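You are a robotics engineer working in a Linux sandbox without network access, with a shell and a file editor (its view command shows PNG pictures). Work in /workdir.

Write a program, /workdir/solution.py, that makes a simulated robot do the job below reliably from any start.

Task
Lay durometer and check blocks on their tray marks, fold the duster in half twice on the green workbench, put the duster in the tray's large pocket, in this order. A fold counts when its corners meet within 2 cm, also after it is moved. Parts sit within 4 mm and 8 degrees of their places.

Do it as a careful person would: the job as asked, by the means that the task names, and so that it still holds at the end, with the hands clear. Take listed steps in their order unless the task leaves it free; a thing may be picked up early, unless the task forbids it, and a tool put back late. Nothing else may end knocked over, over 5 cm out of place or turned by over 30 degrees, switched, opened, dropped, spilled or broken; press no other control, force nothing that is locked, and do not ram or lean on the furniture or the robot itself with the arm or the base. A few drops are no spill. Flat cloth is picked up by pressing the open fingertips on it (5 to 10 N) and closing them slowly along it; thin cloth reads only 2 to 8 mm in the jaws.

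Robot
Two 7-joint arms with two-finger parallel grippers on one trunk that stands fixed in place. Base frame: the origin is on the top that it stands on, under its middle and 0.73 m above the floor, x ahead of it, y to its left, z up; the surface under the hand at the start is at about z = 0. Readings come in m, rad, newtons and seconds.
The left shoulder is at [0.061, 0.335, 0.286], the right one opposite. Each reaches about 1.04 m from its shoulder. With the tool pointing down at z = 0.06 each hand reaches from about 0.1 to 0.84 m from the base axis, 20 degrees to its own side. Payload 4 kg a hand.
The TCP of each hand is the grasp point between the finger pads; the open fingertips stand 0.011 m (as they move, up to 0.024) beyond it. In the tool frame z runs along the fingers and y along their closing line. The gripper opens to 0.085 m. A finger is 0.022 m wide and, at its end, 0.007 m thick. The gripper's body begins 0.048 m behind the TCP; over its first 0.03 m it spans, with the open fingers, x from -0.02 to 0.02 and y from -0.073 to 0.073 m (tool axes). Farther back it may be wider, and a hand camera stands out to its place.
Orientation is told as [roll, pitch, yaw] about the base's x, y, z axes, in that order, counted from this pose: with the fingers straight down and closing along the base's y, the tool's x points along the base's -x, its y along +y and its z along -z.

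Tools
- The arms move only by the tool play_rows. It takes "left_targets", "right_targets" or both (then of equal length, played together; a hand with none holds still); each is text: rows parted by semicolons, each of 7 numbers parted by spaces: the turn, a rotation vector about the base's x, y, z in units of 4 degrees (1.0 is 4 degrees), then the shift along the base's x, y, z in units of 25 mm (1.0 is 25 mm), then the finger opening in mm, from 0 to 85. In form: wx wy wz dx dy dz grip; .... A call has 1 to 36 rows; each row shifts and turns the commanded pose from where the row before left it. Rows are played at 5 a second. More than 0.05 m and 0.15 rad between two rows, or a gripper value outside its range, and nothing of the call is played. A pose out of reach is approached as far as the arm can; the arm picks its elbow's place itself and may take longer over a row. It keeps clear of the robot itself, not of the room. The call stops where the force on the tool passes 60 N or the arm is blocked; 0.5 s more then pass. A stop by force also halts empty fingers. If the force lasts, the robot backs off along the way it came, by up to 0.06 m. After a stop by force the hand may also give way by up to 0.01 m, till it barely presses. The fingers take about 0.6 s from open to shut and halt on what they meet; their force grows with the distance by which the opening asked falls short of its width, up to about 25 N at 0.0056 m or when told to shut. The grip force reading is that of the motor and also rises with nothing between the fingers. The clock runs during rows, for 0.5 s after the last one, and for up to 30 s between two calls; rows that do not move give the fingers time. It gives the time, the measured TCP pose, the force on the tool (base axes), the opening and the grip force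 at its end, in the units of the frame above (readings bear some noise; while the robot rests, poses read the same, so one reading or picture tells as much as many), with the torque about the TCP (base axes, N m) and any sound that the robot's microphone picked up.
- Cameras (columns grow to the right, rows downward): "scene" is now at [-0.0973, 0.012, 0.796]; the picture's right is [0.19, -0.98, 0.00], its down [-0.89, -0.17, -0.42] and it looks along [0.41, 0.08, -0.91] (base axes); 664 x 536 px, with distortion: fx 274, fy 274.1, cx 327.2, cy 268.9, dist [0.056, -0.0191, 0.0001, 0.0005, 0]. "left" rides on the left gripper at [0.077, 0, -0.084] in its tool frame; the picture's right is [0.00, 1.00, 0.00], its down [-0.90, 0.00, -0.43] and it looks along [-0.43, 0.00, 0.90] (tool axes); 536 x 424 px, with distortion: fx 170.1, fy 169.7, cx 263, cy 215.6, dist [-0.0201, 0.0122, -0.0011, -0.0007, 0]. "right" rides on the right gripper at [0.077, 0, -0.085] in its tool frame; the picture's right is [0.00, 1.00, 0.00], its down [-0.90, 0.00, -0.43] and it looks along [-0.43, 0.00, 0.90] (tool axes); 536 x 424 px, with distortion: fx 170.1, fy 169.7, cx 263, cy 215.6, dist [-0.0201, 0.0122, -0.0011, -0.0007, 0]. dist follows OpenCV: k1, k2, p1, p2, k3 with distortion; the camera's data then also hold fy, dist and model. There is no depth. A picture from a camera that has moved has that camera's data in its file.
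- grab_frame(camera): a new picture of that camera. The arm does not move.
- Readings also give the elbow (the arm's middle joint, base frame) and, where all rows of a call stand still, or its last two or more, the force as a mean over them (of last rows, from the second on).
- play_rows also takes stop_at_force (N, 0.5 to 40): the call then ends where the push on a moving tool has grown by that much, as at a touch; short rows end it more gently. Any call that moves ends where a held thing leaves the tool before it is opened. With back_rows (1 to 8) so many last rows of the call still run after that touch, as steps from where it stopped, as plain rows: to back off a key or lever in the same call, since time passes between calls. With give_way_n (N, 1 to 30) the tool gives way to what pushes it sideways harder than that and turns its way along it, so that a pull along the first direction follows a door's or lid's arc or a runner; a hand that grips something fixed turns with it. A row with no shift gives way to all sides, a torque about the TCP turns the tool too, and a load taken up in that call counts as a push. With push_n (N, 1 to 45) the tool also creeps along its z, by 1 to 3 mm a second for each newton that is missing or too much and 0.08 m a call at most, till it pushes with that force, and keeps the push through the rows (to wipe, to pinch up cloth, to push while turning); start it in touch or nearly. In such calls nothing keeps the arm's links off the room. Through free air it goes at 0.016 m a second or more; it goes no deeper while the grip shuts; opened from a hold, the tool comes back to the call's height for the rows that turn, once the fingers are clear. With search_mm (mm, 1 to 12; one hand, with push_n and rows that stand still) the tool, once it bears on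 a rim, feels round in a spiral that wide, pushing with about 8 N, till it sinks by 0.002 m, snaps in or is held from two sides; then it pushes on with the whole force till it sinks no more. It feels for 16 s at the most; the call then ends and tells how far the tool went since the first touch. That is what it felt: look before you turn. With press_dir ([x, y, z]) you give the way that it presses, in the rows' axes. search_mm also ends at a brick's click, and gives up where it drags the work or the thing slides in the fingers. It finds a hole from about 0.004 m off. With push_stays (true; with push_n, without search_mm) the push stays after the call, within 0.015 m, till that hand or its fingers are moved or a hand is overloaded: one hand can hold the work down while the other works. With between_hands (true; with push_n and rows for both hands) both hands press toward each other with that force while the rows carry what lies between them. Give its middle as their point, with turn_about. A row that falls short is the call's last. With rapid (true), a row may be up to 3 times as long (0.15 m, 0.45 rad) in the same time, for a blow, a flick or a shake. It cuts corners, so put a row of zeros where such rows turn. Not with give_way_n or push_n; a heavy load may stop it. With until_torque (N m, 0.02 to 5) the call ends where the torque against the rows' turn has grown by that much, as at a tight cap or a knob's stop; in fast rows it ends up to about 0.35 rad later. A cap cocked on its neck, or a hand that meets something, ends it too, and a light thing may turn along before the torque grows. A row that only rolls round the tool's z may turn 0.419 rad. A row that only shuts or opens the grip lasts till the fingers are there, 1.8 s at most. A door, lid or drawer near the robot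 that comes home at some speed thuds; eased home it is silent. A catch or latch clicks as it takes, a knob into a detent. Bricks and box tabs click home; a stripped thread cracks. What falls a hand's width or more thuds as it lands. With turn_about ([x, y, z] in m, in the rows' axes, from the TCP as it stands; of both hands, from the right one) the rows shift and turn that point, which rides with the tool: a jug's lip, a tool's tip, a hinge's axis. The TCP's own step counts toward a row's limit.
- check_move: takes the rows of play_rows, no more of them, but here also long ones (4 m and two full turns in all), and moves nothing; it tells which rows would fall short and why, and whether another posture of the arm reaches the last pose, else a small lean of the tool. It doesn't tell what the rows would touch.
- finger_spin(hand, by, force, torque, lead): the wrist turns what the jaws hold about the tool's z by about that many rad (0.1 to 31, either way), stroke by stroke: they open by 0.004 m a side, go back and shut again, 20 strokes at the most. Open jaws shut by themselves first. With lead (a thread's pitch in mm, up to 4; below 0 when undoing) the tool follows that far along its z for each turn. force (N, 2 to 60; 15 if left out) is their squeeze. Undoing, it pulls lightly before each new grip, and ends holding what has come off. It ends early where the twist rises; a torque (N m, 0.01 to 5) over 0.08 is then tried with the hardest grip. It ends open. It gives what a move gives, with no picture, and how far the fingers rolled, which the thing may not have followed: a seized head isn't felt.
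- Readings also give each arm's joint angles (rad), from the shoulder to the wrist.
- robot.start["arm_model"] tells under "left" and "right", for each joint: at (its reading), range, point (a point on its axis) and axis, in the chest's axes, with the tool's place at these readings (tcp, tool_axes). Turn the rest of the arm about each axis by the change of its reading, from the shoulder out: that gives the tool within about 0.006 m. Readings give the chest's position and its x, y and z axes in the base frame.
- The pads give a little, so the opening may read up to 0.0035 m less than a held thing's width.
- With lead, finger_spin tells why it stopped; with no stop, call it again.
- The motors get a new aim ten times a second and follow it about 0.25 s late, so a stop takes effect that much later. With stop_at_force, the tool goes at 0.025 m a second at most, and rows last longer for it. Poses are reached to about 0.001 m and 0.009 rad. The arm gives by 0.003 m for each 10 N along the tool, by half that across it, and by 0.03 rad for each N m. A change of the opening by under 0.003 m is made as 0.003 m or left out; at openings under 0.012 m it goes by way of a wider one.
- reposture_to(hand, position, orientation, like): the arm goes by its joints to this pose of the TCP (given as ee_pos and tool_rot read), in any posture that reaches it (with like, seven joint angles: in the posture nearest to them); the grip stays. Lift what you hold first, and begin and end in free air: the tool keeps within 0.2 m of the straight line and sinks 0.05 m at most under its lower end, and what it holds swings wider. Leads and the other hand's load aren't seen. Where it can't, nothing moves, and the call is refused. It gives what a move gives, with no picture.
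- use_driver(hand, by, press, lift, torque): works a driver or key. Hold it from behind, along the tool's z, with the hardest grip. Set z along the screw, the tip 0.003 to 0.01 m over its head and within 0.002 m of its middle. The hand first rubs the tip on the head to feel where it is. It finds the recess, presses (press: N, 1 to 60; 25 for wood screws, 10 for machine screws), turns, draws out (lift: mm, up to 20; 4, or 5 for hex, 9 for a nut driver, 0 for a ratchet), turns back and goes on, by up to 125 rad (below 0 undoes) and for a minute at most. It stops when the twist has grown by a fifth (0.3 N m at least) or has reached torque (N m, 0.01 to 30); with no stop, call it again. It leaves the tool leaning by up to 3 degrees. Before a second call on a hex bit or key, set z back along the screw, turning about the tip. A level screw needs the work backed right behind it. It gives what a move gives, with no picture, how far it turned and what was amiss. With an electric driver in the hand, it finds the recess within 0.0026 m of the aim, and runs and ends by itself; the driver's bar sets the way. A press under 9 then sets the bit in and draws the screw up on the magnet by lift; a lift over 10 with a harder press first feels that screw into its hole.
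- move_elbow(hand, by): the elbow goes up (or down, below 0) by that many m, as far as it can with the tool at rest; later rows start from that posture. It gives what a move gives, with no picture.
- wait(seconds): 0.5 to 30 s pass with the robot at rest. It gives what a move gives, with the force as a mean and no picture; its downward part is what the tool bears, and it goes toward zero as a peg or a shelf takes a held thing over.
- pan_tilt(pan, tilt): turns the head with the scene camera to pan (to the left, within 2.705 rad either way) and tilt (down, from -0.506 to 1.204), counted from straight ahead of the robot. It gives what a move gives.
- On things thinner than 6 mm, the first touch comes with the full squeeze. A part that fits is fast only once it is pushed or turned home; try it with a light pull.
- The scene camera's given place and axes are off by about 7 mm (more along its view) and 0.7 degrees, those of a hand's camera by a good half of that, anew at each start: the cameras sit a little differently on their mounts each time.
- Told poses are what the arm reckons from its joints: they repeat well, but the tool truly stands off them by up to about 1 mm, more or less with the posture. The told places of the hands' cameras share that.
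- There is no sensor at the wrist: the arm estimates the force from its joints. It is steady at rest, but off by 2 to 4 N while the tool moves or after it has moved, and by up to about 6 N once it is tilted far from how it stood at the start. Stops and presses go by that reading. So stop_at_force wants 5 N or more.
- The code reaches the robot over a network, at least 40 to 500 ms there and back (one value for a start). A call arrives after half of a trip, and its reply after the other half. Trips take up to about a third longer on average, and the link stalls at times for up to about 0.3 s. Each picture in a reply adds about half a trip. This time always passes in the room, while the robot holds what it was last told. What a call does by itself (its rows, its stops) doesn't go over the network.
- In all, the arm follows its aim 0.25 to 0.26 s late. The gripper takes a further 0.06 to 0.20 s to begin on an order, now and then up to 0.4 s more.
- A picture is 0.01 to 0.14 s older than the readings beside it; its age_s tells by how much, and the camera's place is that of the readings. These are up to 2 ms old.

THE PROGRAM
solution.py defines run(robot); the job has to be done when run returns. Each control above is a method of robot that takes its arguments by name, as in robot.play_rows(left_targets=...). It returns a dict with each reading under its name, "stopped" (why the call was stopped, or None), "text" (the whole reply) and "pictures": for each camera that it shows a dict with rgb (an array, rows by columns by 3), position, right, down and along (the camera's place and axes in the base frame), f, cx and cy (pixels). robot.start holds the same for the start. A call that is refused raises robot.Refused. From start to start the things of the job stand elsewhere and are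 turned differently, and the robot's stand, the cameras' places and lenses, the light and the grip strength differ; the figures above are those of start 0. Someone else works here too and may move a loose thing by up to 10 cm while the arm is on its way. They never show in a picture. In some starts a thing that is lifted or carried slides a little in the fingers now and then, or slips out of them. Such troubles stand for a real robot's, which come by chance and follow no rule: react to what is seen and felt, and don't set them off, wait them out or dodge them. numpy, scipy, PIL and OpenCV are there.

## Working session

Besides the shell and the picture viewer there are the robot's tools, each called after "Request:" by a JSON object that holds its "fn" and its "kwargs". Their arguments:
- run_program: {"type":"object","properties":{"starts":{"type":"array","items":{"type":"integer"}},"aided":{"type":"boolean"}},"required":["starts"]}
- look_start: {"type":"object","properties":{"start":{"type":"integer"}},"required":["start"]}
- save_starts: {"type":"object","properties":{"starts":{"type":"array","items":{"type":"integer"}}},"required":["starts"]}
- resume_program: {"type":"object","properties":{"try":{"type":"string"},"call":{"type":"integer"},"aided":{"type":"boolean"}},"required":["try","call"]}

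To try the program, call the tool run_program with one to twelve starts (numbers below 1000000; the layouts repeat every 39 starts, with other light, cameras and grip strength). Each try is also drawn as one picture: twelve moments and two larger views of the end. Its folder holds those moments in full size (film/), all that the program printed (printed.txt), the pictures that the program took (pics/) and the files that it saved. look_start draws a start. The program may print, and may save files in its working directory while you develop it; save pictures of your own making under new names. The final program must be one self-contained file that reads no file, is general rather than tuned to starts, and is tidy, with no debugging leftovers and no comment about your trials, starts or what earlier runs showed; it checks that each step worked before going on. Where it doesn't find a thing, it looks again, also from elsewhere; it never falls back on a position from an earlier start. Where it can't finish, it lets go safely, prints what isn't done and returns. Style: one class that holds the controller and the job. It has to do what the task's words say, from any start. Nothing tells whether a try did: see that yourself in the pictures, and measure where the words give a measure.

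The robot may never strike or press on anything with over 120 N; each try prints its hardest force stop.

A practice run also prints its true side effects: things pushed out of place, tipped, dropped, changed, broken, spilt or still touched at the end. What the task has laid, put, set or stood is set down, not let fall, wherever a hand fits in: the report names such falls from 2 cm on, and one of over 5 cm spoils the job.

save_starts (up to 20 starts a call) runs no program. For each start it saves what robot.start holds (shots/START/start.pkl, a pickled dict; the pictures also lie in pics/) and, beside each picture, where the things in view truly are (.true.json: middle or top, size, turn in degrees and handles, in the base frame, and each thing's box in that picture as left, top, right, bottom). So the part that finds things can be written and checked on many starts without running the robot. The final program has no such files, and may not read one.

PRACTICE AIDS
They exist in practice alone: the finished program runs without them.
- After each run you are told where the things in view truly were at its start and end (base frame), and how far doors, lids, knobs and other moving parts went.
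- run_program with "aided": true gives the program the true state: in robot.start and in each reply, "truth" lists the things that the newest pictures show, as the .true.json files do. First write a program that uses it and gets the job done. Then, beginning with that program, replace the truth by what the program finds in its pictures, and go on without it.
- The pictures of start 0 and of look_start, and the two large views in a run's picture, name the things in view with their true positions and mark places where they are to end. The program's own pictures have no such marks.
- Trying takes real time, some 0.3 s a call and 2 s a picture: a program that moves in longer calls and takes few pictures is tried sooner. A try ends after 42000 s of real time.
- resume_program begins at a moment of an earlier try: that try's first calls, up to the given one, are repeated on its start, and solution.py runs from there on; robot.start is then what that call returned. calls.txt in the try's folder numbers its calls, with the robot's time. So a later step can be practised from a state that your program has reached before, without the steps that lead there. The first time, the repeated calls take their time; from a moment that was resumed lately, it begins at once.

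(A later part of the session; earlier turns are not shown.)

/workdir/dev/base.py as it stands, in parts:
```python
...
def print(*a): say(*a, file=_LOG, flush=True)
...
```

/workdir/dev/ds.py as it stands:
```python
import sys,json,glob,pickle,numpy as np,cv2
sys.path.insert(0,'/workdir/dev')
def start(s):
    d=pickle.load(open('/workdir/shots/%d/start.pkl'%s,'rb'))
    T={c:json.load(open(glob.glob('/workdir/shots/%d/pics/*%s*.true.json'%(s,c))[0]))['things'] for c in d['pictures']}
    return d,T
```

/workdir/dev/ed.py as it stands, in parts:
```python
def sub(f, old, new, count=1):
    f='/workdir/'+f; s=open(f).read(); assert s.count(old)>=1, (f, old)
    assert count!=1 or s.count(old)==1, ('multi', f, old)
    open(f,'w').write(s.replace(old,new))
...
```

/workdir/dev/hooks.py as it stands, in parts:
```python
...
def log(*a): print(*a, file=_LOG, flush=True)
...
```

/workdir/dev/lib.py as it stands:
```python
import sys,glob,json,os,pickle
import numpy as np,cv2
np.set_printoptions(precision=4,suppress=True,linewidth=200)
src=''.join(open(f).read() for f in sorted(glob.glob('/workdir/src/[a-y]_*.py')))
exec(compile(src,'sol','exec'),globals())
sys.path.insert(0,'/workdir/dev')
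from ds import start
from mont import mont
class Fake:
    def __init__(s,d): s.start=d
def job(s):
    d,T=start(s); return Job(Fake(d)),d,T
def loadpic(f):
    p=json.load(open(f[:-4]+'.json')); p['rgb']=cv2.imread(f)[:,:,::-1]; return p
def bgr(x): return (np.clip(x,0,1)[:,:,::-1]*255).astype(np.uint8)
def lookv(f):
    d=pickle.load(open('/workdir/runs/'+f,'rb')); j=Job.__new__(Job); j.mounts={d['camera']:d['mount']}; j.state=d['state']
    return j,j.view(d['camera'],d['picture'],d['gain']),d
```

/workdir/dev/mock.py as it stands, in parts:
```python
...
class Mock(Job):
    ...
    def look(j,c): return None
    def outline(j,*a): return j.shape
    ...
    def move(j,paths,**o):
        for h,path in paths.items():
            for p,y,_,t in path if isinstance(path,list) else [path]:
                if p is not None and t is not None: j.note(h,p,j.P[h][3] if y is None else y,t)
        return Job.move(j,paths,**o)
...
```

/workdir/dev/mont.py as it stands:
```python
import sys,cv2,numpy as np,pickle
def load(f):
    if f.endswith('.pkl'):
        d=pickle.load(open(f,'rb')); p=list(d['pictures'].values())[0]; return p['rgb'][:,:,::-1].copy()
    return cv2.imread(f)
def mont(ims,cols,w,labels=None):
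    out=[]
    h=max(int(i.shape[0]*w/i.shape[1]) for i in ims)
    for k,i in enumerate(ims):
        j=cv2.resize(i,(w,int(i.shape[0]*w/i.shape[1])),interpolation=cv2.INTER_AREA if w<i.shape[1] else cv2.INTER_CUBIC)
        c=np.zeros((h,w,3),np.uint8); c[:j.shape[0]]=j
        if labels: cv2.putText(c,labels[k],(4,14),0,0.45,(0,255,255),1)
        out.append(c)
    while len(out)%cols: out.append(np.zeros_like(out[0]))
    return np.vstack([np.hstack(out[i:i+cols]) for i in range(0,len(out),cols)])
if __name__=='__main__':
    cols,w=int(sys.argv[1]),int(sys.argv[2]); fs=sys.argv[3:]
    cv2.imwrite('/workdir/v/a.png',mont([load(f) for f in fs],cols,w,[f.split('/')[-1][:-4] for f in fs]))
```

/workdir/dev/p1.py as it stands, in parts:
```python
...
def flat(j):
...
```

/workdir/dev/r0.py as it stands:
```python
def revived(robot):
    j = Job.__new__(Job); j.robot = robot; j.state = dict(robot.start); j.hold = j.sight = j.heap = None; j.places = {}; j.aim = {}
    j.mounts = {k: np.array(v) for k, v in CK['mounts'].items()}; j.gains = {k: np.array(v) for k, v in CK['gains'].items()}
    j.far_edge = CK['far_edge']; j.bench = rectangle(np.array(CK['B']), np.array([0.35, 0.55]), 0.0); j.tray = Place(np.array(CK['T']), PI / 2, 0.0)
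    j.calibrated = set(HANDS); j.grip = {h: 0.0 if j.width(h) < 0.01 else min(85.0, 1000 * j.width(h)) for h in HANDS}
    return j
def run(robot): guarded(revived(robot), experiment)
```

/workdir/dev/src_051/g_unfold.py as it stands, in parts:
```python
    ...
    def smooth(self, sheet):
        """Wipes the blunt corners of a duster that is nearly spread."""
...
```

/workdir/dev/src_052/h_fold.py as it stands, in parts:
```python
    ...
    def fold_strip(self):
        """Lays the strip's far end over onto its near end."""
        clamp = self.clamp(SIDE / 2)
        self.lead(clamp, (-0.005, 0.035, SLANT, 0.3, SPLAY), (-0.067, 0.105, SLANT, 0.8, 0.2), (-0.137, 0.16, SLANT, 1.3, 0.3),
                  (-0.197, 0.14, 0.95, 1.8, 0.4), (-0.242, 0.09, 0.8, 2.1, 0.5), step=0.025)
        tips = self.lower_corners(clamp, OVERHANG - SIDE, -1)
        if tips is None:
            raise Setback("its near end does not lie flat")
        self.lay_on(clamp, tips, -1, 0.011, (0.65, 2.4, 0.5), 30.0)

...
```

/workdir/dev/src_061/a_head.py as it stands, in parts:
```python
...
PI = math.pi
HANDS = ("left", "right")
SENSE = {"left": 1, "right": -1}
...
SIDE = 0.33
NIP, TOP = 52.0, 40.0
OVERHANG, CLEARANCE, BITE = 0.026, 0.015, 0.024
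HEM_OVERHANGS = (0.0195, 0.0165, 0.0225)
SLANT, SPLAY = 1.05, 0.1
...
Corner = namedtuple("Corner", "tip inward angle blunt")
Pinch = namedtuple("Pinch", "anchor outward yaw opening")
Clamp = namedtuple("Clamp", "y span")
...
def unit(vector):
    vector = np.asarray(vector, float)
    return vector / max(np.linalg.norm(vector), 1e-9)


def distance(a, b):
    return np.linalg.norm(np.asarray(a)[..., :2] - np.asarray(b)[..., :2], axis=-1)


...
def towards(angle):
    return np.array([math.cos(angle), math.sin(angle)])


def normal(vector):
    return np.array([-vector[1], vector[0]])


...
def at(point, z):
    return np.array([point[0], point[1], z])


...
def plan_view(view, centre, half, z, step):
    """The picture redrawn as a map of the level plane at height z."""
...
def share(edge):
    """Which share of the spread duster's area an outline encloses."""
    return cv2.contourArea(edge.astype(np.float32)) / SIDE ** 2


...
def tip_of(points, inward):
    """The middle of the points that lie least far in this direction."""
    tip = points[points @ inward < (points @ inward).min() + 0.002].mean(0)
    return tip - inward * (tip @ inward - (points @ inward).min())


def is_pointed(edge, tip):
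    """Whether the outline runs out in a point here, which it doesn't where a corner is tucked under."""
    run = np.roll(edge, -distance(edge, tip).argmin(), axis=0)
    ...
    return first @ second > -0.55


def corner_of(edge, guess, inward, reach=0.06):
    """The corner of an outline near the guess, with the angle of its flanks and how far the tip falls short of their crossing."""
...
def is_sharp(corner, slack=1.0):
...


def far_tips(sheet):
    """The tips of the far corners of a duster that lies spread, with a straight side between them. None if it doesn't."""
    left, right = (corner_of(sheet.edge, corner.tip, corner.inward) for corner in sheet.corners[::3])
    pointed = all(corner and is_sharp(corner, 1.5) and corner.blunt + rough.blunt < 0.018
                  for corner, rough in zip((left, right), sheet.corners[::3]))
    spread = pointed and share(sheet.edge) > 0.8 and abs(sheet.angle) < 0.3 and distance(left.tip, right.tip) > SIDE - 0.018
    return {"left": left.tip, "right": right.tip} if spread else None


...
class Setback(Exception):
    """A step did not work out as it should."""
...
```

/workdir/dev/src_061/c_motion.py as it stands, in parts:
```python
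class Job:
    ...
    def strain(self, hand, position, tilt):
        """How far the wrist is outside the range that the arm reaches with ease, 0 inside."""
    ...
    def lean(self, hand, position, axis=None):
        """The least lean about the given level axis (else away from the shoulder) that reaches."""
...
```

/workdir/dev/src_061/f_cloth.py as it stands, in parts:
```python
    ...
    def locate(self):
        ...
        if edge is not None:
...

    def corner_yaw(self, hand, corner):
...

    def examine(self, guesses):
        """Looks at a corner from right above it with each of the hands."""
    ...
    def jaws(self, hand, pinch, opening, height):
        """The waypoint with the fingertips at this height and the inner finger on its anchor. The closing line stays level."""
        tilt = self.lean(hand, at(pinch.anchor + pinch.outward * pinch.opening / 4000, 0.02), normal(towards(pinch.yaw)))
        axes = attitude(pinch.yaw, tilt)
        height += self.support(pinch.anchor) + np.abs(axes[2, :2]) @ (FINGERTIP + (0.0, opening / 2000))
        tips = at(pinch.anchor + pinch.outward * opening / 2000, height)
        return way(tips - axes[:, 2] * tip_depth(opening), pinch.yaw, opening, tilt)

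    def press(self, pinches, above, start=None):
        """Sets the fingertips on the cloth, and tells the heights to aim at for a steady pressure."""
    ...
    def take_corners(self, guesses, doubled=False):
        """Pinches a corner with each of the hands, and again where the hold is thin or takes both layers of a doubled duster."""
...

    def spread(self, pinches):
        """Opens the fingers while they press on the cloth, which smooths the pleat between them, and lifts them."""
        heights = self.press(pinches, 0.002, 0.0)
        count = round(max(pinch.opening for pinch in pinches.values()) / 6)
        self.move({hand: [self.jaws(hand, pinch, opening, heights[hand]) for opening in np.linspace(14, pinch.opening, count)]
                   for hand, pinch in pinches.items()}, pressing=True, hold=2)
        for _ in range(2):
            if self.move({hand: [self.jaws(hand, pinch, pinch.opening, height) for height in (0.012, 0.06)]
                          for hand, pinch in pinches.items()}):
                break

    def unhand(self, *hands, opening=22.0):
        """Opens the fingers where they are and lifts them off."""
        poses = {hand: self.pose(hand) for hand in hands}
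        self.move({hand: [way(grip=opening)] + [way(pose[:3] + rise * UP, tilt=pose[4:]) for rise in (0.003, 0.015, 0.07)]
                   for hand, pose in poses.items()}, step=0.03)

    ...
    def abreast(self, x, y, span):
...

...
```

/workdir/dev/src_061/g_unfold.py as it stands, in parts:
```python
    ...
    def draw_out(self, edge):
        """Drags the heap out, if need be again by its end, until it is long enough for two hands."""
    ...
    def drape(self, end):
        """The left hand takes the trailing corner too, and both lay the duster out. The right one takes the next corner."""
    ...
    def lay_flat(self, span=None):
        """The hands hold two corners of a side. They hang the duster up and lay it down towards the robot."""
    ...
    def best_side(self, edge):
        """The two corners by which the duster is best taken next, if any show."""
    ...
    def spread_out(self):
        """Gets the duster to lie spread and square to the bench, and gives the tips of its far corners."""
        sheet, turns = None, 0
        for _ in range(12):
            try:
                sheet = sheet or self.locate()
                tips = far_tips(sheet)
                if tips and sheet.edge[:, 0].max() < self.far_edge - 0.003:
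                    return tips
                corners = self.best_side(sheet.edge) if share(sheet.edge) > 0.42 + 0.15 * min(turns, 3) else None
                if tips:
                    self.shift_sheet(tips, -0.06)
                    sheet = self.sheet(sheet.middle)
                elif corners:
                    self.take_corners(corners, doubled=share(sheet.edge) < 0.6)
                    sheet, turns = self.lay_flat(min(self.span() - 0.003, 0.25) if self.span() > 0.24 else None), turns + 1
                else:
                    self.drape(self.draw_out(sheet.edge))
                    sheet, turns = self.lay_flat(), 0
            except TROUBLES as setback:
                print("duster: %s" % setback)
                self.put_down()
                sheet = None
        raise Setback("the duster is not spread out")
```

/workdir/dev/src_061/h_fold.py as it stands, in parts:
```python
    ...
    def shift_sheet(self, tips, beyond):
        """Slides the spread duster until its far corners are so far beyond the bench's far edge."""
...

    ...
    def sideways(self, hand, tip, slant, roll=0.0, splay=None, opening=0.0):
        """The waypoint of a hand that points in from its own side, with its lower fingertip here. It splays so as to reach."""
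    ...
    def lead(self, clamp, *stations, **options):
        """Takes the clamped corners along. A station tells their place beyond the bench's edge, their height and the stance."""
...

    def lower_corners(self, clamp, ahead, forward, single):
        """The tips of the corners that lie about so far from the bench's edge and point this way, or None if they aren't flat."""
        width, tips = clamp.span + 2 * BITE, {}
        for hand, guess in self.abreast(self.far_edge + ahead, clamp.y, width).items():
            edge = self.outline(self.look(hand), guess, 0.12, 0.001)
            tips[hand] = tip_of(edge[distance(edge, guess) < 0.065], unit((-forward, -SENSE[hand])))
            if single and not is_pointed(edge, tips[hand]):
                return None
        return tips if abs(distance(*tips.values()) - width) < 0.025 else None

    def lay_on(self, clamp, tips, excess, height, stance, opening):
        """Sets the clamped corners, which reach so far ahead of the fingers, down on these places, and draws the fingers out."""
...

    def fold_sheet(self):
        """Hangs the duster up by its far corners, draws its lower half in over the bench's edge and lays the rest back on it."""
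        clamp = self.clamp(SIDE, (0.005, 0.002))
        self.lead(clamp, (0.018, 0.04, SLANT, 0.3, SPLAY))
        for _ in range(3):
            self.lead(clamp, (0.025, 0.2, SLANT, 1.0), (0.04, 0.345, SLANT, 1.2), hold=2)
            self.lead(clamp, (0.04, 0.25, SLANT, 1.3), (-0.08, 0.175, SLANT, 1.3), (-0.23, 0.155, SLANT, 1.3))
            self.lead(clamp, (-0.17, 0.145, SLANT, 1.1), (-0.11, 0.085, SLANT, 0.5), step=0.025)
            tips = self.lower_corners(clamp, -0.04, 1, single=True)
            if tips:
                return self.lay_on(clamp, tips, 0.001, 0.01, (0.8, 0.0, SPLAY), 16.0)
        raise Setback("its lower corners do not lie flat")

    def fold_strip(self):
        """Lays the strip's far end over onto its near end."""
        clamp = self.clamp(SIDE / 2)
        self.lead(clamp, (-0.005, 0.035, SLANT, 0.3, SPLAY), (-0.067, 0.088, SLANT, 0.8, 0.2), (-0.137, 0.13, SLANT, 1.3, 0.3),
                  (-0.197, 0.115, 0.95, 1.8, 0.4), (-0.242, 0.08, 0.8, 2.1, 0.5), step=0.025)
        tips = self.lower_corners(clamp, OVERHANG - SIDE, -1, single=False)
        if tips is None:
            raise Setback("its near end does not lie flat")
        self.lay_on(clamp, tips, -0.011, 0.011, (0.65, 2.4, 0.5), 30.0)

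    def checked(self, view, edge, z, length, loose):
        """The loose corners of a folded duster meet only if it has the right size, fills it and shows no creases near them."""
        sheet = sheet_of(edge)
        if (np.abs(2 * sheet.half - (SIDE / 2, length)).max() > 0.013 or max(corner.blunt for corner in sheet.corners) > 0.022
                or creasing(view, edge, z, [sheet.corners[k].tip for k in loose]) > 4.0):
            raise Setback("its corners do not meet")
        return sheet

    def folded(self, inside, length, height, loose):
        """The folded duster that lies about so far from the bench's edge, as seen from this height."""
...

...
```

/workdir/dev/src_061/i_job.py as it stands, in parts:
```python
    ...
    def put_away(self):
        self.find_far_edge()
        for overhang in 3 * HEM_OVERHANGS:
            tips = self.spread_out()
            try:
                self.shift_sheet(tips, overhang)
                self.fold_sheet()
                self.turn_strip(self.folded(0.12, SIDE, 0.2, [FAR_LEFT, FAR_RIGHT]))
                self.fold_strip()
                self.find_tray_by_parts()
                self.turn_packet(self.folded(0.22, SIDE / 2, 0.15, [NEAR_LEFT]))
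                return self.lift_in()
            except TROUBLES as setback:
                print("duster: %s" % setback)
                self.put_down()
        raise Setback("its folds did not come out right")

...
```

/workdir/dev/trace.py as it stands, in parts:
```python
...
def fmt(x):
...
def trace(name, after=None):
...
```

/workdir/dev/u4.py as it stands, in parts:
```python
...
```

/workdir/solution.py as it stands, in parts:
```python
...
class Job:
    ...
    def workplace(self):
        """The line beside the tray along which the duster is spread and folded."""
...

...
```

```bash
cd /workdir/dev; cat ed.py; cat > /tmp/e1.py <<'EOF'
from ed import *
sub(A,'''def far_tips(sheet):
    """The tips of the far corners of a duster that lies spread, with a straight side between them. None if it doesn't."""
    left, right = (corner_of(sheet.edge, corner.tip, corner.inward) for corner in sheet.corners[::3])
    pointed = all(corner and is_sharp(corner, 1.5) and corner.blunt + rough.blunt < 0.018
                  for corner, rough in zip((left, right), sheet.corners[::3]))
    spread = pointed and share(sheet.edge) > 0.8 and abs(sheet.angle) < 0.3 and distance(left.tip, right.tip) > SIDE - 0.018
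    return {"left": left.tip, "right": right.tip} if spread else None
''','''def far_corners(sheet):
    """The far corners of a duster that lies spread and about square to the bench. None if it doesn't."""
    corners = dict(zip(HANDS, sheet.corners[::3]))
    spread = share(sheet.edge) > 0.8 and abs(sheet.angle) < 0.3 and 2 * sheet.half[1] > SIDE - 0.018
    return corners if spread and all(corner.blunt < 0.04 for corner in corners.values()) else None


def flat_tips(edge, guesses, slack):
    """The tips of the two corners, if they lie flat and with a straight side between them."""
    corners = {hand: corner_of(edge, guess.tip, guess.inward) for hand, guess in guesses.items()}
    if all(corner and is_sharp(corner, 1.5 * slack) and corner.blunt + guesses[hand].blunt < 0.018 * slack
           for hand, corner in corners.items()):
        tips = {hand: corner.tip for hand, corner in corners.items()}
        return tips if distance(*tips.values()) > SIDE - 0.018 else None
    return None
''')
sub(F,'''    def spread(self, pinches):
        """Opens the fingers while they press on the cloth, which smooths the pleat between them, and lifts them."""
        heights = self.press(pinches, 0.002, 0.0)
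        count = round(max(pinch.opening for pinch in pinches.values()) / 6)
        self.move({hand: [self.jaws(hand, pinch, opening, heights[hand]) for opening in np.linspace(14, pinch.opening, count)]
                   for hand, pinch in pinches.items()}, pressing=True, hold=2)
''','''    def spread(self, pinches, above=0.002, start=0.0):
        """Opens the fingers while they press on the cloth, which smooths the pleat between them, and lifts them."""
        heights = self.press(pinches, above, start)
        count = round(max(pinch.opening - start for pinch in pinches.values()) / 6)
        self.move({hand: [self.jaws(hand, pinch, opening, heights[hand])
                          for opening in np.linspace(max(start, 14), pinch.opening, count)]
                   for hand, pinch in pinches.items()}, pressing=True, hold=2)
''')
sub(F,'''    def unhand(self, *hands, opening=22.0):''','''    def smooth(self, guesses, depth, start, opening):
        """The inner fingers hold the duster so far inside the corners, while the outer ones stroke it towards the tips."""
        self.spread({hand: Pinch(corner.tip + depth * corner.inward, -corner.inward, self.corner_yaw(hand, corner), opening)
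                     for hand, corner in self.examine(guesses).items()}, 0.04, start)

    def unhand(self, *hands, opening=22.0):''')
sub(A,'''NIP, TOP = 52.0, 40.0
''','''NIP, TOP = 52.0, 40.0
STROKES = ((0.04, 31.0, 58.0), (0.065, 14.0, 85.0))
''')
sub(G,'''        sheet, turns = None, 0
        for _ in range(12):
            try:
                sheet = sheet or self.locate()
                tips = far_tips(sheet)
                if tips and sheet.edge[:, 0].max() < self.far_edge - 0.003:
                    return tips
                corners = self.best_side(sheet.edge) if share(sheet.edge) > 0.42 + 0.15 * min(turns, 3) else None
                if tips:
                    self.shift_sheet(tips, -0.06)
                    sheet = self.sheet(sheet.middle)
                elif corners:
                    self.take_corners(corners, doubled=share(sheet.edge) < 0.6)
                    sheet, turns = self.lay_flat(min(self.span() - 0.003, 0.25) if self.span() > 0.24 else None), turns + 1
                else:
                    self.drape(self.draw_out(sheet.edge))
                    sheet, turns = self.lay_flat(), 0
''','''        sheet, turns, strokes = None, 0, 0
        for _ in range(24):
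            try:
                sheet = sheet or self.locate()
                far = far_corners(sheet)
                tips = far and flat_tips(sheet.edge, far, 1 + 0.2 * strokes)
                corners = self.best_side(sheet.edge) if share(sheet.edge) > 0.42 + 0.12 * min(turns, 3) else None
                if far and sheet.edge[:, 0].max() > self.far_edge - 0.003:
                    self.shift_sheet({hand: corner.tip for hand, corner in far.items()}, -0.03)
                    sheet = self.sheet(sheet.middle)
                elif tips:
                    return tips
                elif far and strokes < len(STROKES):
                    self.smooth(far, *STROKES[strokes])
                    sheet, strokes = self.sheet(sheet.middle), strokes + 1
                elif corners:
                    self.take_corners(corners, doubled=share(sheet.edge) < 0.6)
                    span = min(self.span() - 0.003, 0.25) if self.span() > 0.24 else None
                    sheet, turns, strokes = self.lay_flat(span), turns + 1, 0
                else:
                    self.drape(self.draw_out(sheet.edge))
                    sheet, turns, strokes = self.lay_flat(), 0, 0
''')
sub(H,'''    def lower_corners(self, clamp, ahead, forward, single):
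        """The tips of the corners that lie about so far from the bench's edge and point this way, or None if they aren't flat."""
        width, tips = clamp.span + 2 * BITE, {}
        for hand, guess in self.abreast(self.far_edge + ahead, clamp.y, width).items():
            edge = self.outline(self.look(hand), guess, 0.12, 0.001)
            tips[hand] = tip_of(edge[distance(edge, guess) < 0.065], unit((-forward, -SENSE[hand])))
            if single and not is_pointed(edge, tips[hand]):
                return None
        return tips if abs(distance(*tips.values()) - width) < 0.025 else None
''','''    def lower_corners(self, clamp, ahead, forward, curl=None):
        """The tips of the corners that lie about so far from the bench's edge and point this way, or None if they aren't flat.

        A single layer's corner may curl back from its hem by so much. It stretches somewhat when something is laid on it.
        """
        width, tips = clamp.span + 2 * BITE, {}
        for hand, guess in self.abreast(self.far_edge + ahead, clamp.y, width).items():
            edge, outward = self.outline(self.look(hand), guess, 0.12, 0.001), np.array([forward, SENSE[hand]])
            tips[hand] = tip = tip_of(edge[distance(edge, guess) < 0.065], -unit(outward))
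            if curl:
                short = edge[distance(edge, tip) < 0.075, 0].max() - tip[0]
                if short > curl or not is_pointed(edge, tip):
                    return None
                tips[hand] = tip + outward * short / 2
        return tips if abs(distance(*tips.values()) - width) < 0.025 else None
''')
sub(H,'''    def fold_sheet(self):
        """Hangs the duster up by its far corners, draws its lower half in over the bench's edge and lays the rest back on it."""
        clamp = self.clamp(SIDE, (0.005, 0.002))
        self.lead(clamp, (0.018, 0.04, SLANT, 0.3, SPLAY))
        for _ in range(3):
            self.lead(clamp, (0.025, 0.2, SLANT, 1.0), (0.04, 0.345, SLANT, 1.2), hold=2)
            self.lead(clamp, (0.04, 0.25, SLANT, 1.3), (-0.08, 0.175, SLANT, 1.3), (-0.23, 0.155, SLANT, 1.3))
            self.lead(clamp, (-0.17, 0.145, SLANT, 1.1), (-0.11, 0.085, SLANT, 0.5), step=0.025)
            tips = self.lower_corners(clamp, -0.04, 1, single=True)
            if tips:
                return self.lay_on(clamp, tips, 0.001, 0.01, (0.8, 0.0, SPLAY), 16.0)
        raise Setback("its lower corners do not lie flat")
''','''    def fold_sheet(self, curl):
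        """Hangs the duster up by its far corners, draws its lower half in over the bench's edge and lays the rest back on it.

        If the lower corners curl too much, the rest is laid towards the robot instead, so that they can be smoothed.
        """
        clamp = self.clamp(SIDE, (0.005, 0.002))
        self.lead(clamp, (0.018, 0.04, SLANT, 0.3, SPLAY))
        self.lead(clamp, (0.025, 0.2, SLANT, 1.0), (0.04, 0.345, SLANT, 1.2), hold=2)
        self.lead(clamp, (0.04, 0.25, SLANT, 1.3), (-0.08, 0.175, SLANT, 1.3), (-0.255, 0.155, SLANT, 1.3))
        self.lead(clamp, (-0.19, 0.145, SLANT, 1.1), (-0.13, 0.085, SLANT, 0.5), step=0.025)
        tips = self.lower_corners(clamp, -0.04, 1, curl)
        if tips is None:
            self.lead(clamp, (-0.2, 0.14, SLANT, 1.3), (-0.28, 0.09, 0.8, 2.1, 0.5))
            self.lay_on(clamp, self.abreast(self.far_edge - 0.34, clamp.y, SIDE), -0.005, 0.015, (0.65, 2.4, 0.5), 30.0)
            raise Setback("its lower corners do not lie flat")
        self.lay_on(clamp, tips, 0.002, 0.01, (0.8, 0.0, SPLAY), 16.0)
''')
sub(H,"OVERHANG - SIDE, -1, single=False)","OVERHANG - SIDE, -1)")
sub(H,"for k in loose]) > 4.0):","for k in loose]) > 5.5):")
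sub(H,"self.folded(0.12, SIDE","self.folded(0.12, SIDE") if False else None
sub(I,'''        for overhang in 3 * HEM_OVERHANGS:
''','''        for attempt, overhang in enumerate(3 * HEM_OVERHANGS):
''')
sub(I,"self.fold_sheet()","self.fold_sheet(0.012 + 0.002 * attempt)")
EOF
python3 /tmp/e1.py 2>&1 | tail -3 || true; cp /tmp/e1.py e_tmp.py; grep -n "flat_tips\|far_tips" ../src/*.py
```

```text
def sub(f, old, new, count=1):
    f='/workdir/'+f; s=open(f).read(); assert s.count(old)>=1, (f, old)
    assert count!=1 or s.count(old)==1, ('multi', f, old)
    open(f,'w').write(s.replace(old,new))
A,C,D,P,F,G,H,I='src/a_head.py','src/c_motion.py','src/d_vision.py','src/e_parts.py','src/f_cloth.py','src/g_unfold.py','src/h_fold.py','src/i_job.py'
  File "/tmp/e1.py", line 1, in <module>
    from ed import *
ModuleNotFoundError: No module named 'ed'
../src/a_head.py:296:def far_tips(sheet):
../src/g_unfold.py:100:                tips = far_tips(sheet)
```

```bash
cd /workdir/dev; python3 e_tmp.py && rm e_tmp.py; cat > t87.py <<'EOF'
from lib import *
j,d,T=job(0)
for fe in (.52,.57,.62):
  for y in (-.03,-.1,-.17,-.25):
    out=[]
    for ahead,z,*st in [(-.23,.155,SLANT,1.3),(-.255,.155,SLANT,1.3),(-.2,.14,SLANT,1.3),(-.28,.09,.8,2.1,.5),(-.335,.015,.65,2.4,.5),(-.28,.09,.8,2.1),(-.335,.015,.65,2.4)]:
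        for hand,p in j.abreast(fe+ahead,y,.279).items():
            w=j.sideways(hand,at(p,z),*st); sw=-SENSE[hand]*(w[1]-PI)-st[1]
            out.append('%s%.1f/%2.0f'%(hand[0],sw,1000*j.strain(hand,w[0],w[3])))
        out.append('|')
    print(fe,y,' '.join(out))
EOF
python3 t87.py
```

```text
0.52 -0.03 l0.1/ 0 r0.1/ 0 | l0.2/ 0 r0.1/ 0 | l0.1/ 0 r0.1/ 0 | l0.5/ 0 r0.5/ 0 | l0.5/36 r0.5/41 | l0.4/ 0 r0.4/ 0 | l0.7/ 0 r0.7/ 7 |
0.52 -0.1 l0.2/ 0 r0.1/ 0 | l0.2/ 0 r0.1/ 0 | l0.1/ 0 r0.1/ 0 | l0.5/ 0 r0.5/ 0 | l0.5/11 r0.5/26 | l0.4/ 0 r0.2/ 0 | l0.6/ 0 r0.7/ 1 |
0.52 -0.17 l0.1/ 0 r0.1/ 0 | l0.2/ 0 r0.1/ 0 | l0.1/ 0 r0.1/ 0 | l0.5/ 0 r0.5/ 0 | l0.5/ 0 r0.5/ 0 | l0.2/ 0 r0.1/ 0 | l0.4/ 0 r0.5/ 0 |
0.52 -0.25 l0.1/ 0 r0.1/ 0 | l0.1/ 0 r0.1/ 0 | l0.1/ 0 r0.1/ 0 | l0.5/ 0 r0.5/ 0 | l0.5/ 0 r0.5/ 0 | l0.1/ 0 r0.1/ 0 | l0.1/ 0 r0.1/ 0 |
0.57 -0.03 l0.1/ 0 r0.1/ 0 | l0.1/ 0 r0.1/ 0 | l0.1/ 0 r0.1/ 0 | l0.5/ 0 r0.5/ 0 | l0.5/ 0 r0.5/ 0 | l0.2/ 0 r0.1/ 0 | l0.5/ 0 r0.5/ 0 |
0.57 -0.1 l0.1/ 0 r0.1/ 0 | l0.1/ 0 r0.1/ 0 | l0.1/ 0 r0.1/ 0 | l0.5/ 0 r0.5/ 0 | l0.5/ 0 r0.5/ 0 | l0.2/ 0 r0.1/ 0 | l0.4/ 0 r0.4/ 0 |
0.57 -0.17 l0.1/ 0 r0.1/ 0 | l0.1/ 0 r0.1/ 0 | l0.1/ 0 r0.1/ 0 | l0.5/ 0 r0.5/ 0 | l0.5/ 0 r0.5/ 0 | l0.1/ 0 r0.1/ 0 | l0.2/ 0 r0.2/ 0 |
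0.57 -0.25 l0.1/ 0 r0.1/ 0 | l0.1/ 0 r0.1/ 0 | l0.1/ 0 r0.1/ 0 | l0.5/ 0 r0.5/ 0 | l0.5/ 0 r0.5/ 0 | l0.1/ 0 r0.1/ 0 | l0.1/ 0 r0.1/ 0 |
0.62 -0.03 l0.1/ 0 r0.1/ 0 | l0.1/ 0 r0.1/ 0 | l0.1/ 0 r0.1/ 0 | l0.5/ 0 r0.5/ 0 | l0.5/ 0 r0.5/ 0 | l0.1/ 0 r0.1/ 0 | l0.2/ 0 r0.2/ 0 |
0.62 -0.1 l0.1/ 0 r0.1/ 0 | l0.1/ 0 r0.1/ 0 | l0.1/ 0 r0.1/ 0 | l0.5/ 0 r0.5/ 0 | l0.5/ 0 r0.5/ 0 | l0.1/ 0 r0.1/ 0 | l0.2/ 0 r0.1/ 0 |
0.62 -0.17 l0.1/ 0 r0.1/ 0 | l0.1/ 0 r0.1/ 0 | l0.1/ 0 r0.1/ 0 | l0.5/ 0 r0.5/ 0 | l0.5/ 0 r0.5/ 0 | l0.1/ 0 r0.1/ 0 | l0.1/ 0 r0.1/ 0 |
0.62 -0.25 l0.1/ 0 r0.1/ 0 | l0.1/ 0 r0.1/ 0 | l0.1/ 0 r0.1/ 0 | l0.5/ 0 r0.5/ 0 | l0.5/ 0 r0.5/ 0 | l0.1/ 0 r0.1/ 0 | l0.1/ 0 r0.1/ 0 |
```

```bash
cd /workdir/dev; python3 - <<'EOF'
from ed import *
sub(H,'''            self.lead(clamp, (-0.2, 0.14, SLANT, 1.3), (-0.28, 0.09, 0.8, 2.1, 0.5))
            self.lay_on(clamp, self.abreast(self.far_edge - 0.34, clamp.y, SIDE), -0.005, 0.015, (0.65, 2.4, 0.5), 30.0)
''','''            self.lead(clamp, (-0.2, 0.14, SLANT, 1.3), (-0.28, 0.09, 0.9, 2.0, 0.5))
            self.lay_on(clamp, self.abreast(self.far_edge - 0.34, clamp.y, SIDE), -0.005, 0.015, (0.8, 2.3, 0.6), 30.0)
''')
EOF
sed -i 's/(-.335,.015,.65,2.4,.5)/(-.335,.015,.8,2.3,.6)/' t87.py; python3 t87.py | head -4
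python3 ckc.py 061_start1022 > ck1022.txt
cat > mk4.sh <<'EOF'
#!/bin/bash
# mk4.sh exp ckfile "extra line"
cd /workdir; (cat src/[a-y]_*.py dev/hooks.py dev/trace.py dev/u4.py dev/r0.py dev/$1.py dev/$2; echo "LIMIT = 600"; echo "$3") > solution.py; python3 -m py_compile solution.py; rm -rf __pycache__
EOF
chmod +x mk4.sh
cat > r4.py <<'EOF'
trace('smooth', hands)
def experiment(j):
    s = j.sheet(np.array([0.32, j.workplace()]))
    for k in range(2):
        far = far_corners(s); log('far', fmt(far), fmt(far and flat_tips(s.edge, far, 1)), [fmt(corner_of(s.edge, c.tip, c.inward)) for c in s.corners[::3]])
        j.smooth(far, *STROKES[k]); s = j.sheet(s.middle)
    far = far_corners(s); log('far', fmt(far), fmt(far and flat_tips(s.edge, far, 1)), [fmt(corner_of(s.edge, c.tip, c.inward)) for c in s.corners[::3]])
EOF
./mk4.sh r4 ck1022.txt ""; cat mock.py | head -30
```

```text
0.52 -0.03 l0.1/ 0 r0.1/ 0 | l0.2/ 0 r0.1/ 0 | l0.1/ 0 r0.1/ 0 | l0.5/ 0 r0.5/ 0 | l0.6/ 0 r0.6/ 0 | l0.4/ 0 r0.4/ 0 | l0.7/ 0 r0.7/ 7 |
0.52 -0.1 l0.2/ 0 r0.1/ 0 | l0.2/ 0 r0.1/ 0 | l0.1/ 0 r0.1/ 0 | l0.5/ 0 r0.5/ 0 | l0.6/ 0 r0.6/ 0 | l0.4/ 0 r0.2/ 0 | l0.6/ 0 r0.7/ 1 |
0.52 -0.17 l0.1/ 0 r0.1/ 0 | l0.2/ 0 r0.1/ 0 | l0.1/ 0 r0.1/ 0 | l0.5/ 0 r0.5/ 0 | l0.6/ 0 r0.6/ 0 | l0.2/ 0 r0.1/ 0 | l0.4/ 0 r0.5/ 0 |
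0.52 -0.25 l0.1/ 0 r0.1/ 0 | l0.1/ 0 r0.1/ 0 | l0.1/ 0 r0.1/ 0 | l0.5/ 0 r0.5/ 0 | l0.6/ 0 r0.6/ 0 | l0.1/ 0 r0.1/ 0 | l0.1/ 0 r0.1/ 0 |
from lib import *
os.chdir('/tmp')
exec(compile(''.join(open('/workdir/dev/%s.py'%n).read() for n in ('hooks','trace','u4')),'dev','exec'),globals())
Job.look=lambda j,c: None
def poly(P):
    P=np.array(P,float); return np.vstack([np.linspace(a,b,max(2,int(distance(a,b)/0.0015)),endpoint=False) for a,b in zip(P,np.roll(P,-1,0))])
def rect(x,y,hx,hy): return poly(rectangle(np.array([x,y]),np.array([hx,hy]),.01))
import lib; creasing=lib.creasing=lambda *a: 2.0
class Mock(Job):
    def setup(j,xc,yc):
        j.P={h:Job(j.robot).pose(h) for h in HANDS}; j.far_edge=xc+.35; j.bench=rectangle(np.array([xc,yc]),np.array([.35,.55]),0); j.tray=Place(np.array([xc+.14,yc+.262]),PI/2,0)
        j.shape=poly(rectangle(np.array([xc+.12,yc-.1]),.09,.3)); j.rep={}; j.stage=''; j.state['stopped']=None; j.w=.0019; j.rows=0; j.taut=.26; j.next=[]
    def pose(j,h): return j.P[h].copy()
    def position(j,h): return j.P[h][:3].copy()
    def width(j,h): return max(j.w,j.grip[h]/1000)
    def raise_elbow(j,h): pass
    def look(j,c): return None
    def outline(j,*a): return j.shape
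    def outline_in_tray(j,*a): return poly(rectangle(j.in_tray(POCKET),.08,0)) if j.stage in('stow','fetch') else None
    def part(j,v,n,near): return near
    def note(j,h,p,yaw,t):
        r=j.rep.setdefault(j.stage,{}).setdefault(h[0],[0,0,0,9]); r[:3]=max(r[0],np.linalg.norm(t)),max(r[1],j.strain(h,p,t)),max(r[2],abs(yaw-j.easy_yaw(h,p)))
    def move(j,paths,**o):
        for h,path in paths.items():
            for p,y,_,t in path if isinstance(path,list) else [path]:
                if p is not None and t is not None: j.note(h,p,j.P[h][3] if y is None else y,t)
        return Job.move(j,paths,**o)
    def play(j,rows,**o):
        n=len(next(iter(rows.values()))); j.rows+=n+3
        for h,R in rows.items():
```

Request:
{"fn": "resume_program", "kwargs": {"try": "061_start1022", "call": 253, "aided": true}}

```text
start 1022: the program ran to its end; ended at 547 s after 18 calls; force stops 0; side effects: none; picture: runs/062_start1022/film.png
truly, at the start (base frame, m): dial durometer middle [0.414, -0.071, 0.012], turned -19.0 degrees; check block middle [0.142, -0.119, 0.01], turned -116.0 degrees; check block middle [0.343, -0.361, 0.01], turned -8.0 degrees; check block middle [0.326, -0.256, 0.01], turned 65.0 degrees; duster middle [0.306, 0.076, 0.019], its own corners [[0.373, 0.022, 0.011], [0.369, 0.17, 0.022], [0.337, 0.142, 0.01], [0.275, -0.035, 0.001]], 27% lying open; green workbench top [0.17, 0.133, 0.0], turned 90.0 degrees; tray's large pocket top [0.267, 0.395, 0.008], turned 90.0 degrees; wooden kit tray middle [0.31, 0.395, 0.015], turned 90.0 degrees
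truly, at the end (base frame, m): dial durometer middle [0.417, 0.339, 0.023], turned 89.0 degrees; check block middle [0.416, 0.415, 0.021], turned 90.0 degrees; check block middle [0.417, 0.454, 0.021], turned 90.0 degrees; check block middle [0.416, 0.49, 0.021], turned 90.0 degrees; duster middle [0.315, -0.034, 0.003], its own corners [[0.451, -0.22, 0.002], [0.471, 0.098, 0.012], [0.172, 0.126, 0.001], [0.236, -0.111, 0.004]], 81% lying open; green workbench top [0.17, 0.133, 0.0], turned 90.0 degrees; tray's large pocket top [0.267, 0.395, 0.008], turned 90.0 degrees; wooden kit tray middle [0.31, 0.395, 0.015], turned 90.0 degrees
truly, parts that move: stapler arm turns from 0 (shut) to 9 (open) degrees: -0 at the start, -0 to -0 on the way, -0 at the end
```

```bash
cd /workdir/dev; cat ../runs/062_start1022/log.txt | cut -c1-260; cat lv.py; ls ../runs/062_start1022
```

```text
521 sheet [[0.32, -0.03]] -> S((292 -43) (275 329) a-3 b(16 10 43 8) E0.81) view1 (421 -208 3) (422 98 24) (173 62 21) (201 -125 6) open 0.8 top 0.029 gaps  max 0
far {l:C(439 113 in-138 a90 b16) r:C(420 -215 in132 a90 b8)} None ['C(422 111 in-137 a99 b11)', 'C(417 -208 in132 a94 b5)']
524 examine [{l:C(439 113 in-138 a90 b16) r:C(420 -215 in132 a90 b8)}] -> {l:C(420 107 in-138 a106 b12) r:C(418 -208 in130 a95 b5)} view3 (421 -208 3) (422 98 24) (173 62 21) (201 -125 6) open 0.8 top 0.029
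530 spread [{l:Pi(390 81 y2.30 w58) r:Pi(392 -177 y3.85 w58)} 0.0400 31.0000] -> None l(411 102 76) w57.8 F[1, 1, 1] r(410 -203 76) w58.1 F[0, -1, -4]
530 smooth [{l:C(439 113 in-138 a90 b16) r:C(420 -215 in132 a90 b8)} 0.0400 31.0000 58.0000] -> None l(411 102 76) w57.8 F[1, 1, 1] r(410 -203 76) w58.1 F[0, -1, -4]
533 sheet [[0.292, -0.043]] -> S((311 -43) (259 328) a-5 b(11 1 37 0) E0.81) view4 (437 -219 2) (442 95 12) (141 107 17) (219 -118 5) open 0.8 top 0.026 gaps  max 0
far {l:C(455 110 in-140 a90 b11) r:C(427 -217 in130 a90 b0)} None ['C(445 105 in-144 a93 b13)', 'C(432 -217 in132 a85 b3)']
536 examine [{l:C(455 110 in-140 a90 b11) r:C(427 -217 in130 a90 b0)}] -> {l:C(445 105 in-144 a98 b12) r:C(434 -218 in132 a86 b1)} view6 (437 -219 2) (442 95 12) (141 107 17) (219 -118 5) open 0.8 top 0.026
544 spread [{l:Pi(393 67 y2.20 w85) r:Pi(391 -169 y3.87 w85)} 0.0400 14.0000] -> None l(426 93 69) w85.1 F[2, 0, 0] r(419 -201 69) w85.1 F[0, 0, -3]
544 smooth [{l:C(455 110 in-140 a90 b11) r:C(427 -217 in130 a90 b0)} 0.0650 14.0000 85.0000] -> None l(426 93 69) w85.1 F[2, 0, 0] r(419 -201 69) w85.1 F[0, 0, -3]
547 sheet [[0.311, -0.043]] -> S((332 -39) (262 331) a-7 b(8 1 36 0) E0.82) view7 (451 -220 2) (471 98 12) (172 126 1) (236 -111 4) open 0.81 top 0.027 gaps  max 0
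far {l:C(482 110 in-142 a90 b8) r:C(443 -219 in128 a90 b0)} None ['C(474 109 in-143 a85 b14)', 'C(446 -217 in131 a86 b3)']
done 546.6 4141.5676646232605
from lib import *
cols,w=int(sys.argv[1]),int(sys.argv[2]); ims=[];lab=[]
for f in sys.argv[3:]:
    j,v,d=lookv(f); im=d['picture']['rgb'][:,:,::-1].copy()
    for du in [t for t in d.get('truth',[]) if t['name']=='duster']:
        for k,q in enumerate(project(v,np.array(du['own_corners']))): cv2.circle(im,tuple(np.round(q).astype(int)),3,(255,0,0),1)
    ims.append(im[:380,90:610] if im.shape[1]>600 else im[:350]); lab.append(f.replace('start','').replace('look_','')[:-4])
cv2.imwrite('/workdir/v/a.png',mont(ims,cols,w,lab))
calls.txt
film
film.png
log.txt
look_001.pkl
look_002.pkl
look_003.pkl
look_004.pkl
look_005.pkl
look_006.pkl
look_007.pkl
pics
printed.txt
solution.py
```

```bash
cd /workdir/dev; cat > lq.py <<'EOF'
# lq.py RUN cols w first last : plan views of dev-run looks, centred on the duster
from lib import *
run,cols,w=sys.argv[1],int(sys.argv[2]),int(sys.argv[3]); ims=[];lab=[]
N=[int(a) for a in sys.argv[4:]]
for n in N:
    j,v,d=lookv('%s/look_%03d.pkl'%(run,n)); D=[t for t in d['truth'] if t['name']=='duster']
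    C=np.array(D[0]['own_corners']); c=(C[:,:2].min(0)+C[:,:2].max(0))/2; h=.22
    p=plan_view(v,c,h,.002,2*h/w); im=bgr(p.rgb[::-1,::-1]).copy()
    for q in C: cv2.circle(im,(int((c[1]+h-q[1])/2/h*w),int((c[0]+h-q[0])/2/h*w)),2,(255,0,0),1)
    ims.append(im); lab.append('%d %s'%(n,d['camera']))
cv2.imwrite('/workdir/v/a.png',mont(ims,cols,w,lab))
EOF
python3 lq.py 062_start1022 3 600 1 4 7 2 5 6
```

```text
(no output)
```

View /workdir/v/a.png

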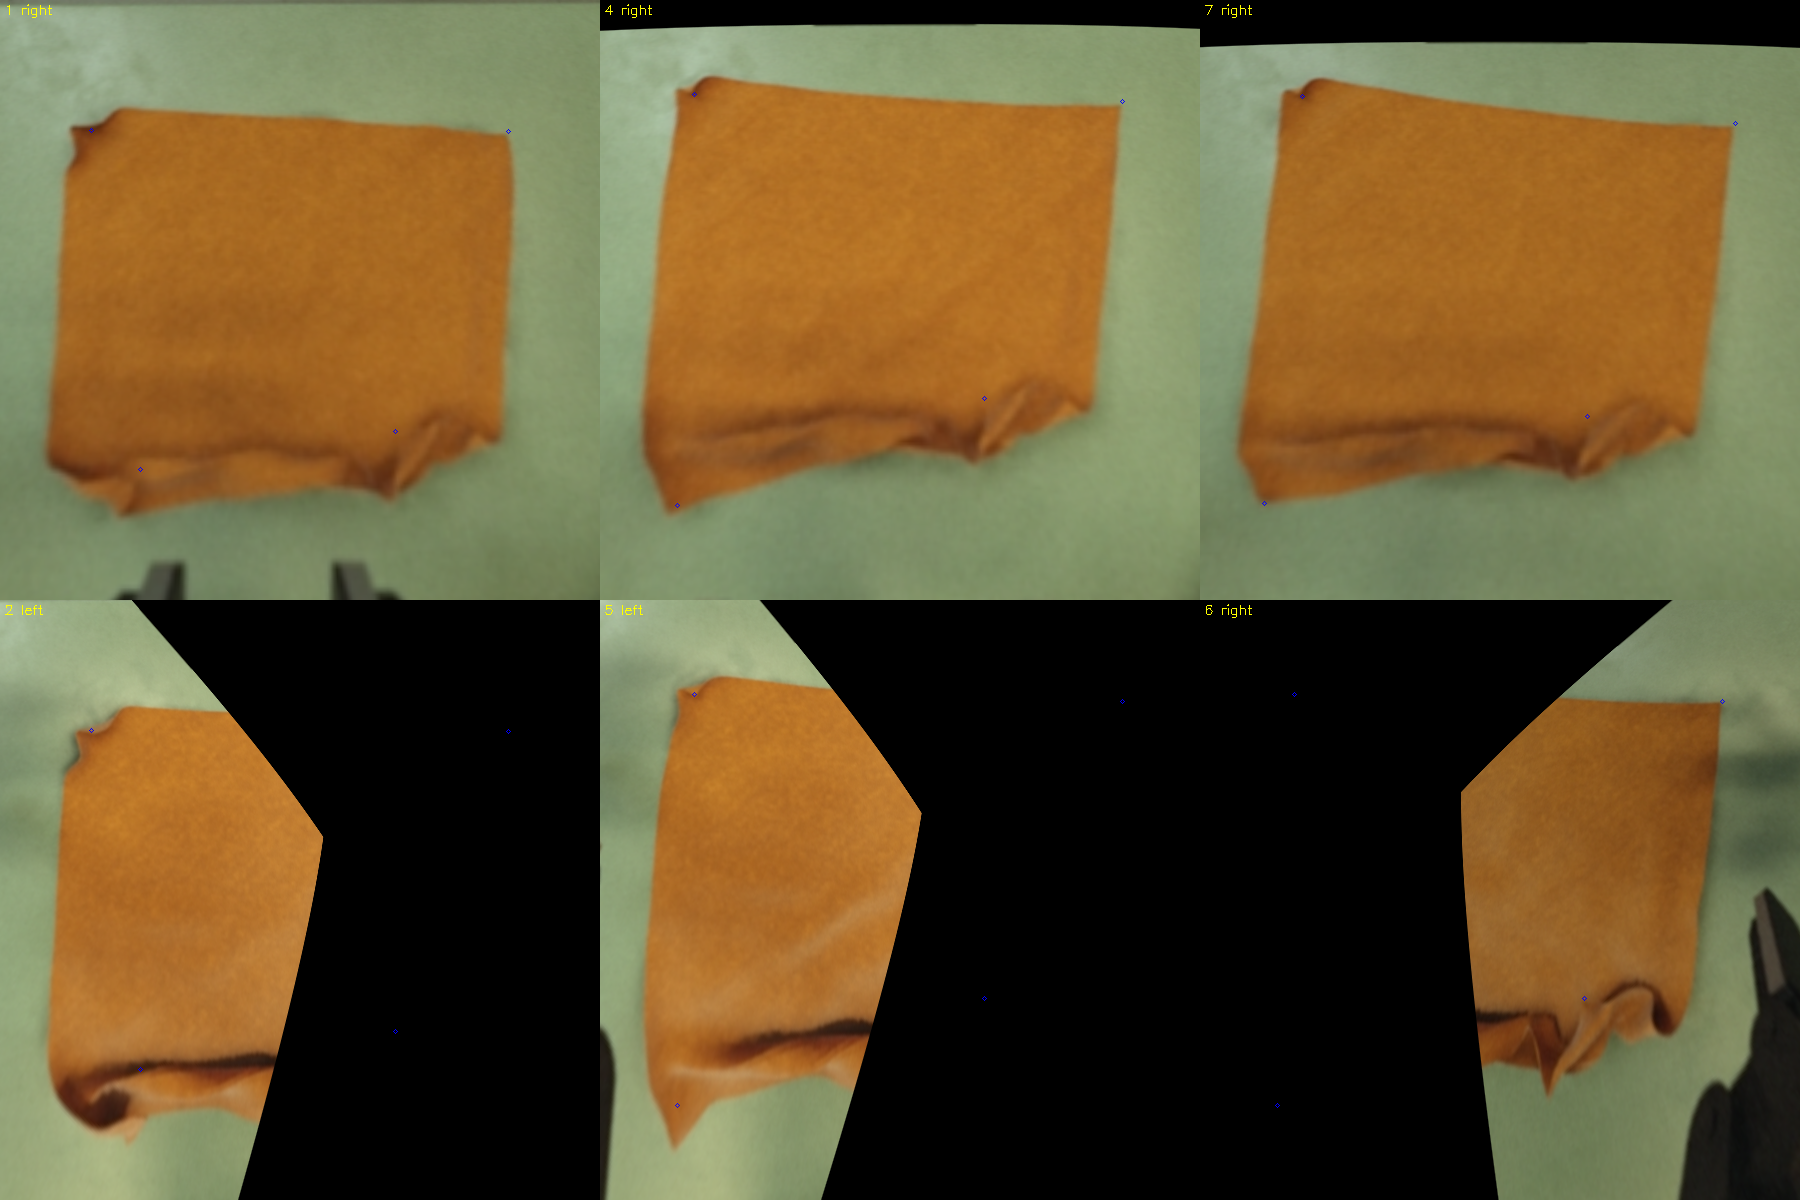

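```bash
cd /workdir/dev; python3 - <<'EOF'
from ed import *
sub(A,'''Pinch = namedtuple("Pinch", "anchor outward yaw opening")''','''Pinch = namedtuple("Pinch", "anchor outward yaw opening heel", defaults=[0.0])''')
sub(F,'''        """The waypoint with the fingertips at this height and the inner finger on its anchor. The closing line stays level."""
        tilt = self.lean(hand, at(pinch.anchor + pinch.outward * pinch.opening / 4000, 0.02), normal(towards(pinch.yaw)))
''','''        """The waypoint with the fingertips at this height and the inner finger on its anchor, towards which the hand heels."""
        tilt = self.lean(hand, at(pinch.anchor + pinch.outward * pinch.opening / 4000, 0.02), normal(towards(pinch.yaw)))
        tilt = tilt - pinch.heel * normal(pinch.outward)
''')
sub(F,'''    def smooth(self, guesses, depth, start, opening):''','''    def smooth(self, guesses, depth, start, opening, heel):''')
sub(F,'''self.corner_yaw(hand, corner), opening)
                     for hand, corner in self.examine(guesses).items()}, 0.04, start)''','''self.corner_yaw(hand, corner), opening, heel)
                     for hand, corner in self.examine(guesses).items()}, 0.04, start)''')
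sub(A,"STROKES = ((0.04, 31.0, 58.0), (0.065, 14.0, 85.0))","STROKES = ((0.062, 14.0, 85.0, 0.035), (0.04, 31.0, 58.0, 0.0))")
EOF
cat > r4.py <<'EOF'
trace('smooth', hands)
def report(s):
    far = far_corners(s); log('far', fmt(far), fmt(far and flat_tips(s.edge, far, 1)), [fmt(corner_of(s.edge, c.tip, c.inward)) for c in s.corners[::3]]); return dict(zip(HANDS, s.corners[::3]))
def experiment(j):
    s = j.sheet(np.array([0.32, j.workplace()]))
    j.smooth(report(s), *STROKES[0]); s = j.sheet(s.middle)
    j.take_corners(report(s)); s = j.lay_flat(min(j.span() - 0.003, 0.25))
    for k in range(2):
        j.smooth(report(s), *STROKES[k]); s = j.sheet(s.middle)
    report(s)
EOF
./mk4.sh r4 ck1022.txt ""
```

```text
(no output)
```

Request:
{"fn": "resume_program", "kwargs": {"try": "061_start1022", "call": 253, "aided": true}}

```text
start 1022: the program ran to its end; ended at 586 s after 38 calls; force stops 0; side effects: none; picture: runs/063_start1022/film.png
truly, at the start (base frame, m): dial durometer middle [0.414, -0.071, 0.012], turned -19.0 degrees; check block middle [0.142, -0.119, 0.01], turned -116.0 degrees; check block middle [0.343, -0.361, 0.01], turned -8.0 degrees; check block middle [0.326, -0.256, 0.01], turned 65.0 degrees; duster middle [0.306, 0.076, 0.019], its own corners [[0.373, 0.022, 0.011], [0.369, 0.17, 0.022], [0.337, 0.142, 0.01], [0.275, -0.035, 0.001]], 27% lying open; green workbench top [0.17, 0.133, 0.0], turned 90.0 degrees; tray's large pocket top [0.267, 0.395, 0.008], turned 90.0 degrees; wooden kit tray middle [0.31, 0.395, 0.015], turned 90.0 degrees
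truly, at the end (base frame, m): dial durometer middle [0.417, 0.339, 0.023], turned 89.0 degrees; check block middle [0.416, 0.415, 0.021], turned 90.0 degrees; check block middle [0.417, 0.454, 0.021], turned 90.0 degrees; check block middle [0.416, 0.49, 0.021], turned 90.0 degrees; duster middle [0.302, -0.033, 0.002], its own corners [[0.164, -0.158, 0.031], [0.185, 0.086, 0.011], [0.466, 0.136, 0.003], [0.462, -0.193, 0.004]], 93% lying open; green workbench top [0.17, 0.133, 0.0], turned 90.0 degrees; tray's large pocket top [0.267, 0.395, 0.008], turned 90.0 degrees; wooden kit tray middle [0.31, 0.395, 0.015], turned 90.0 degrees
```

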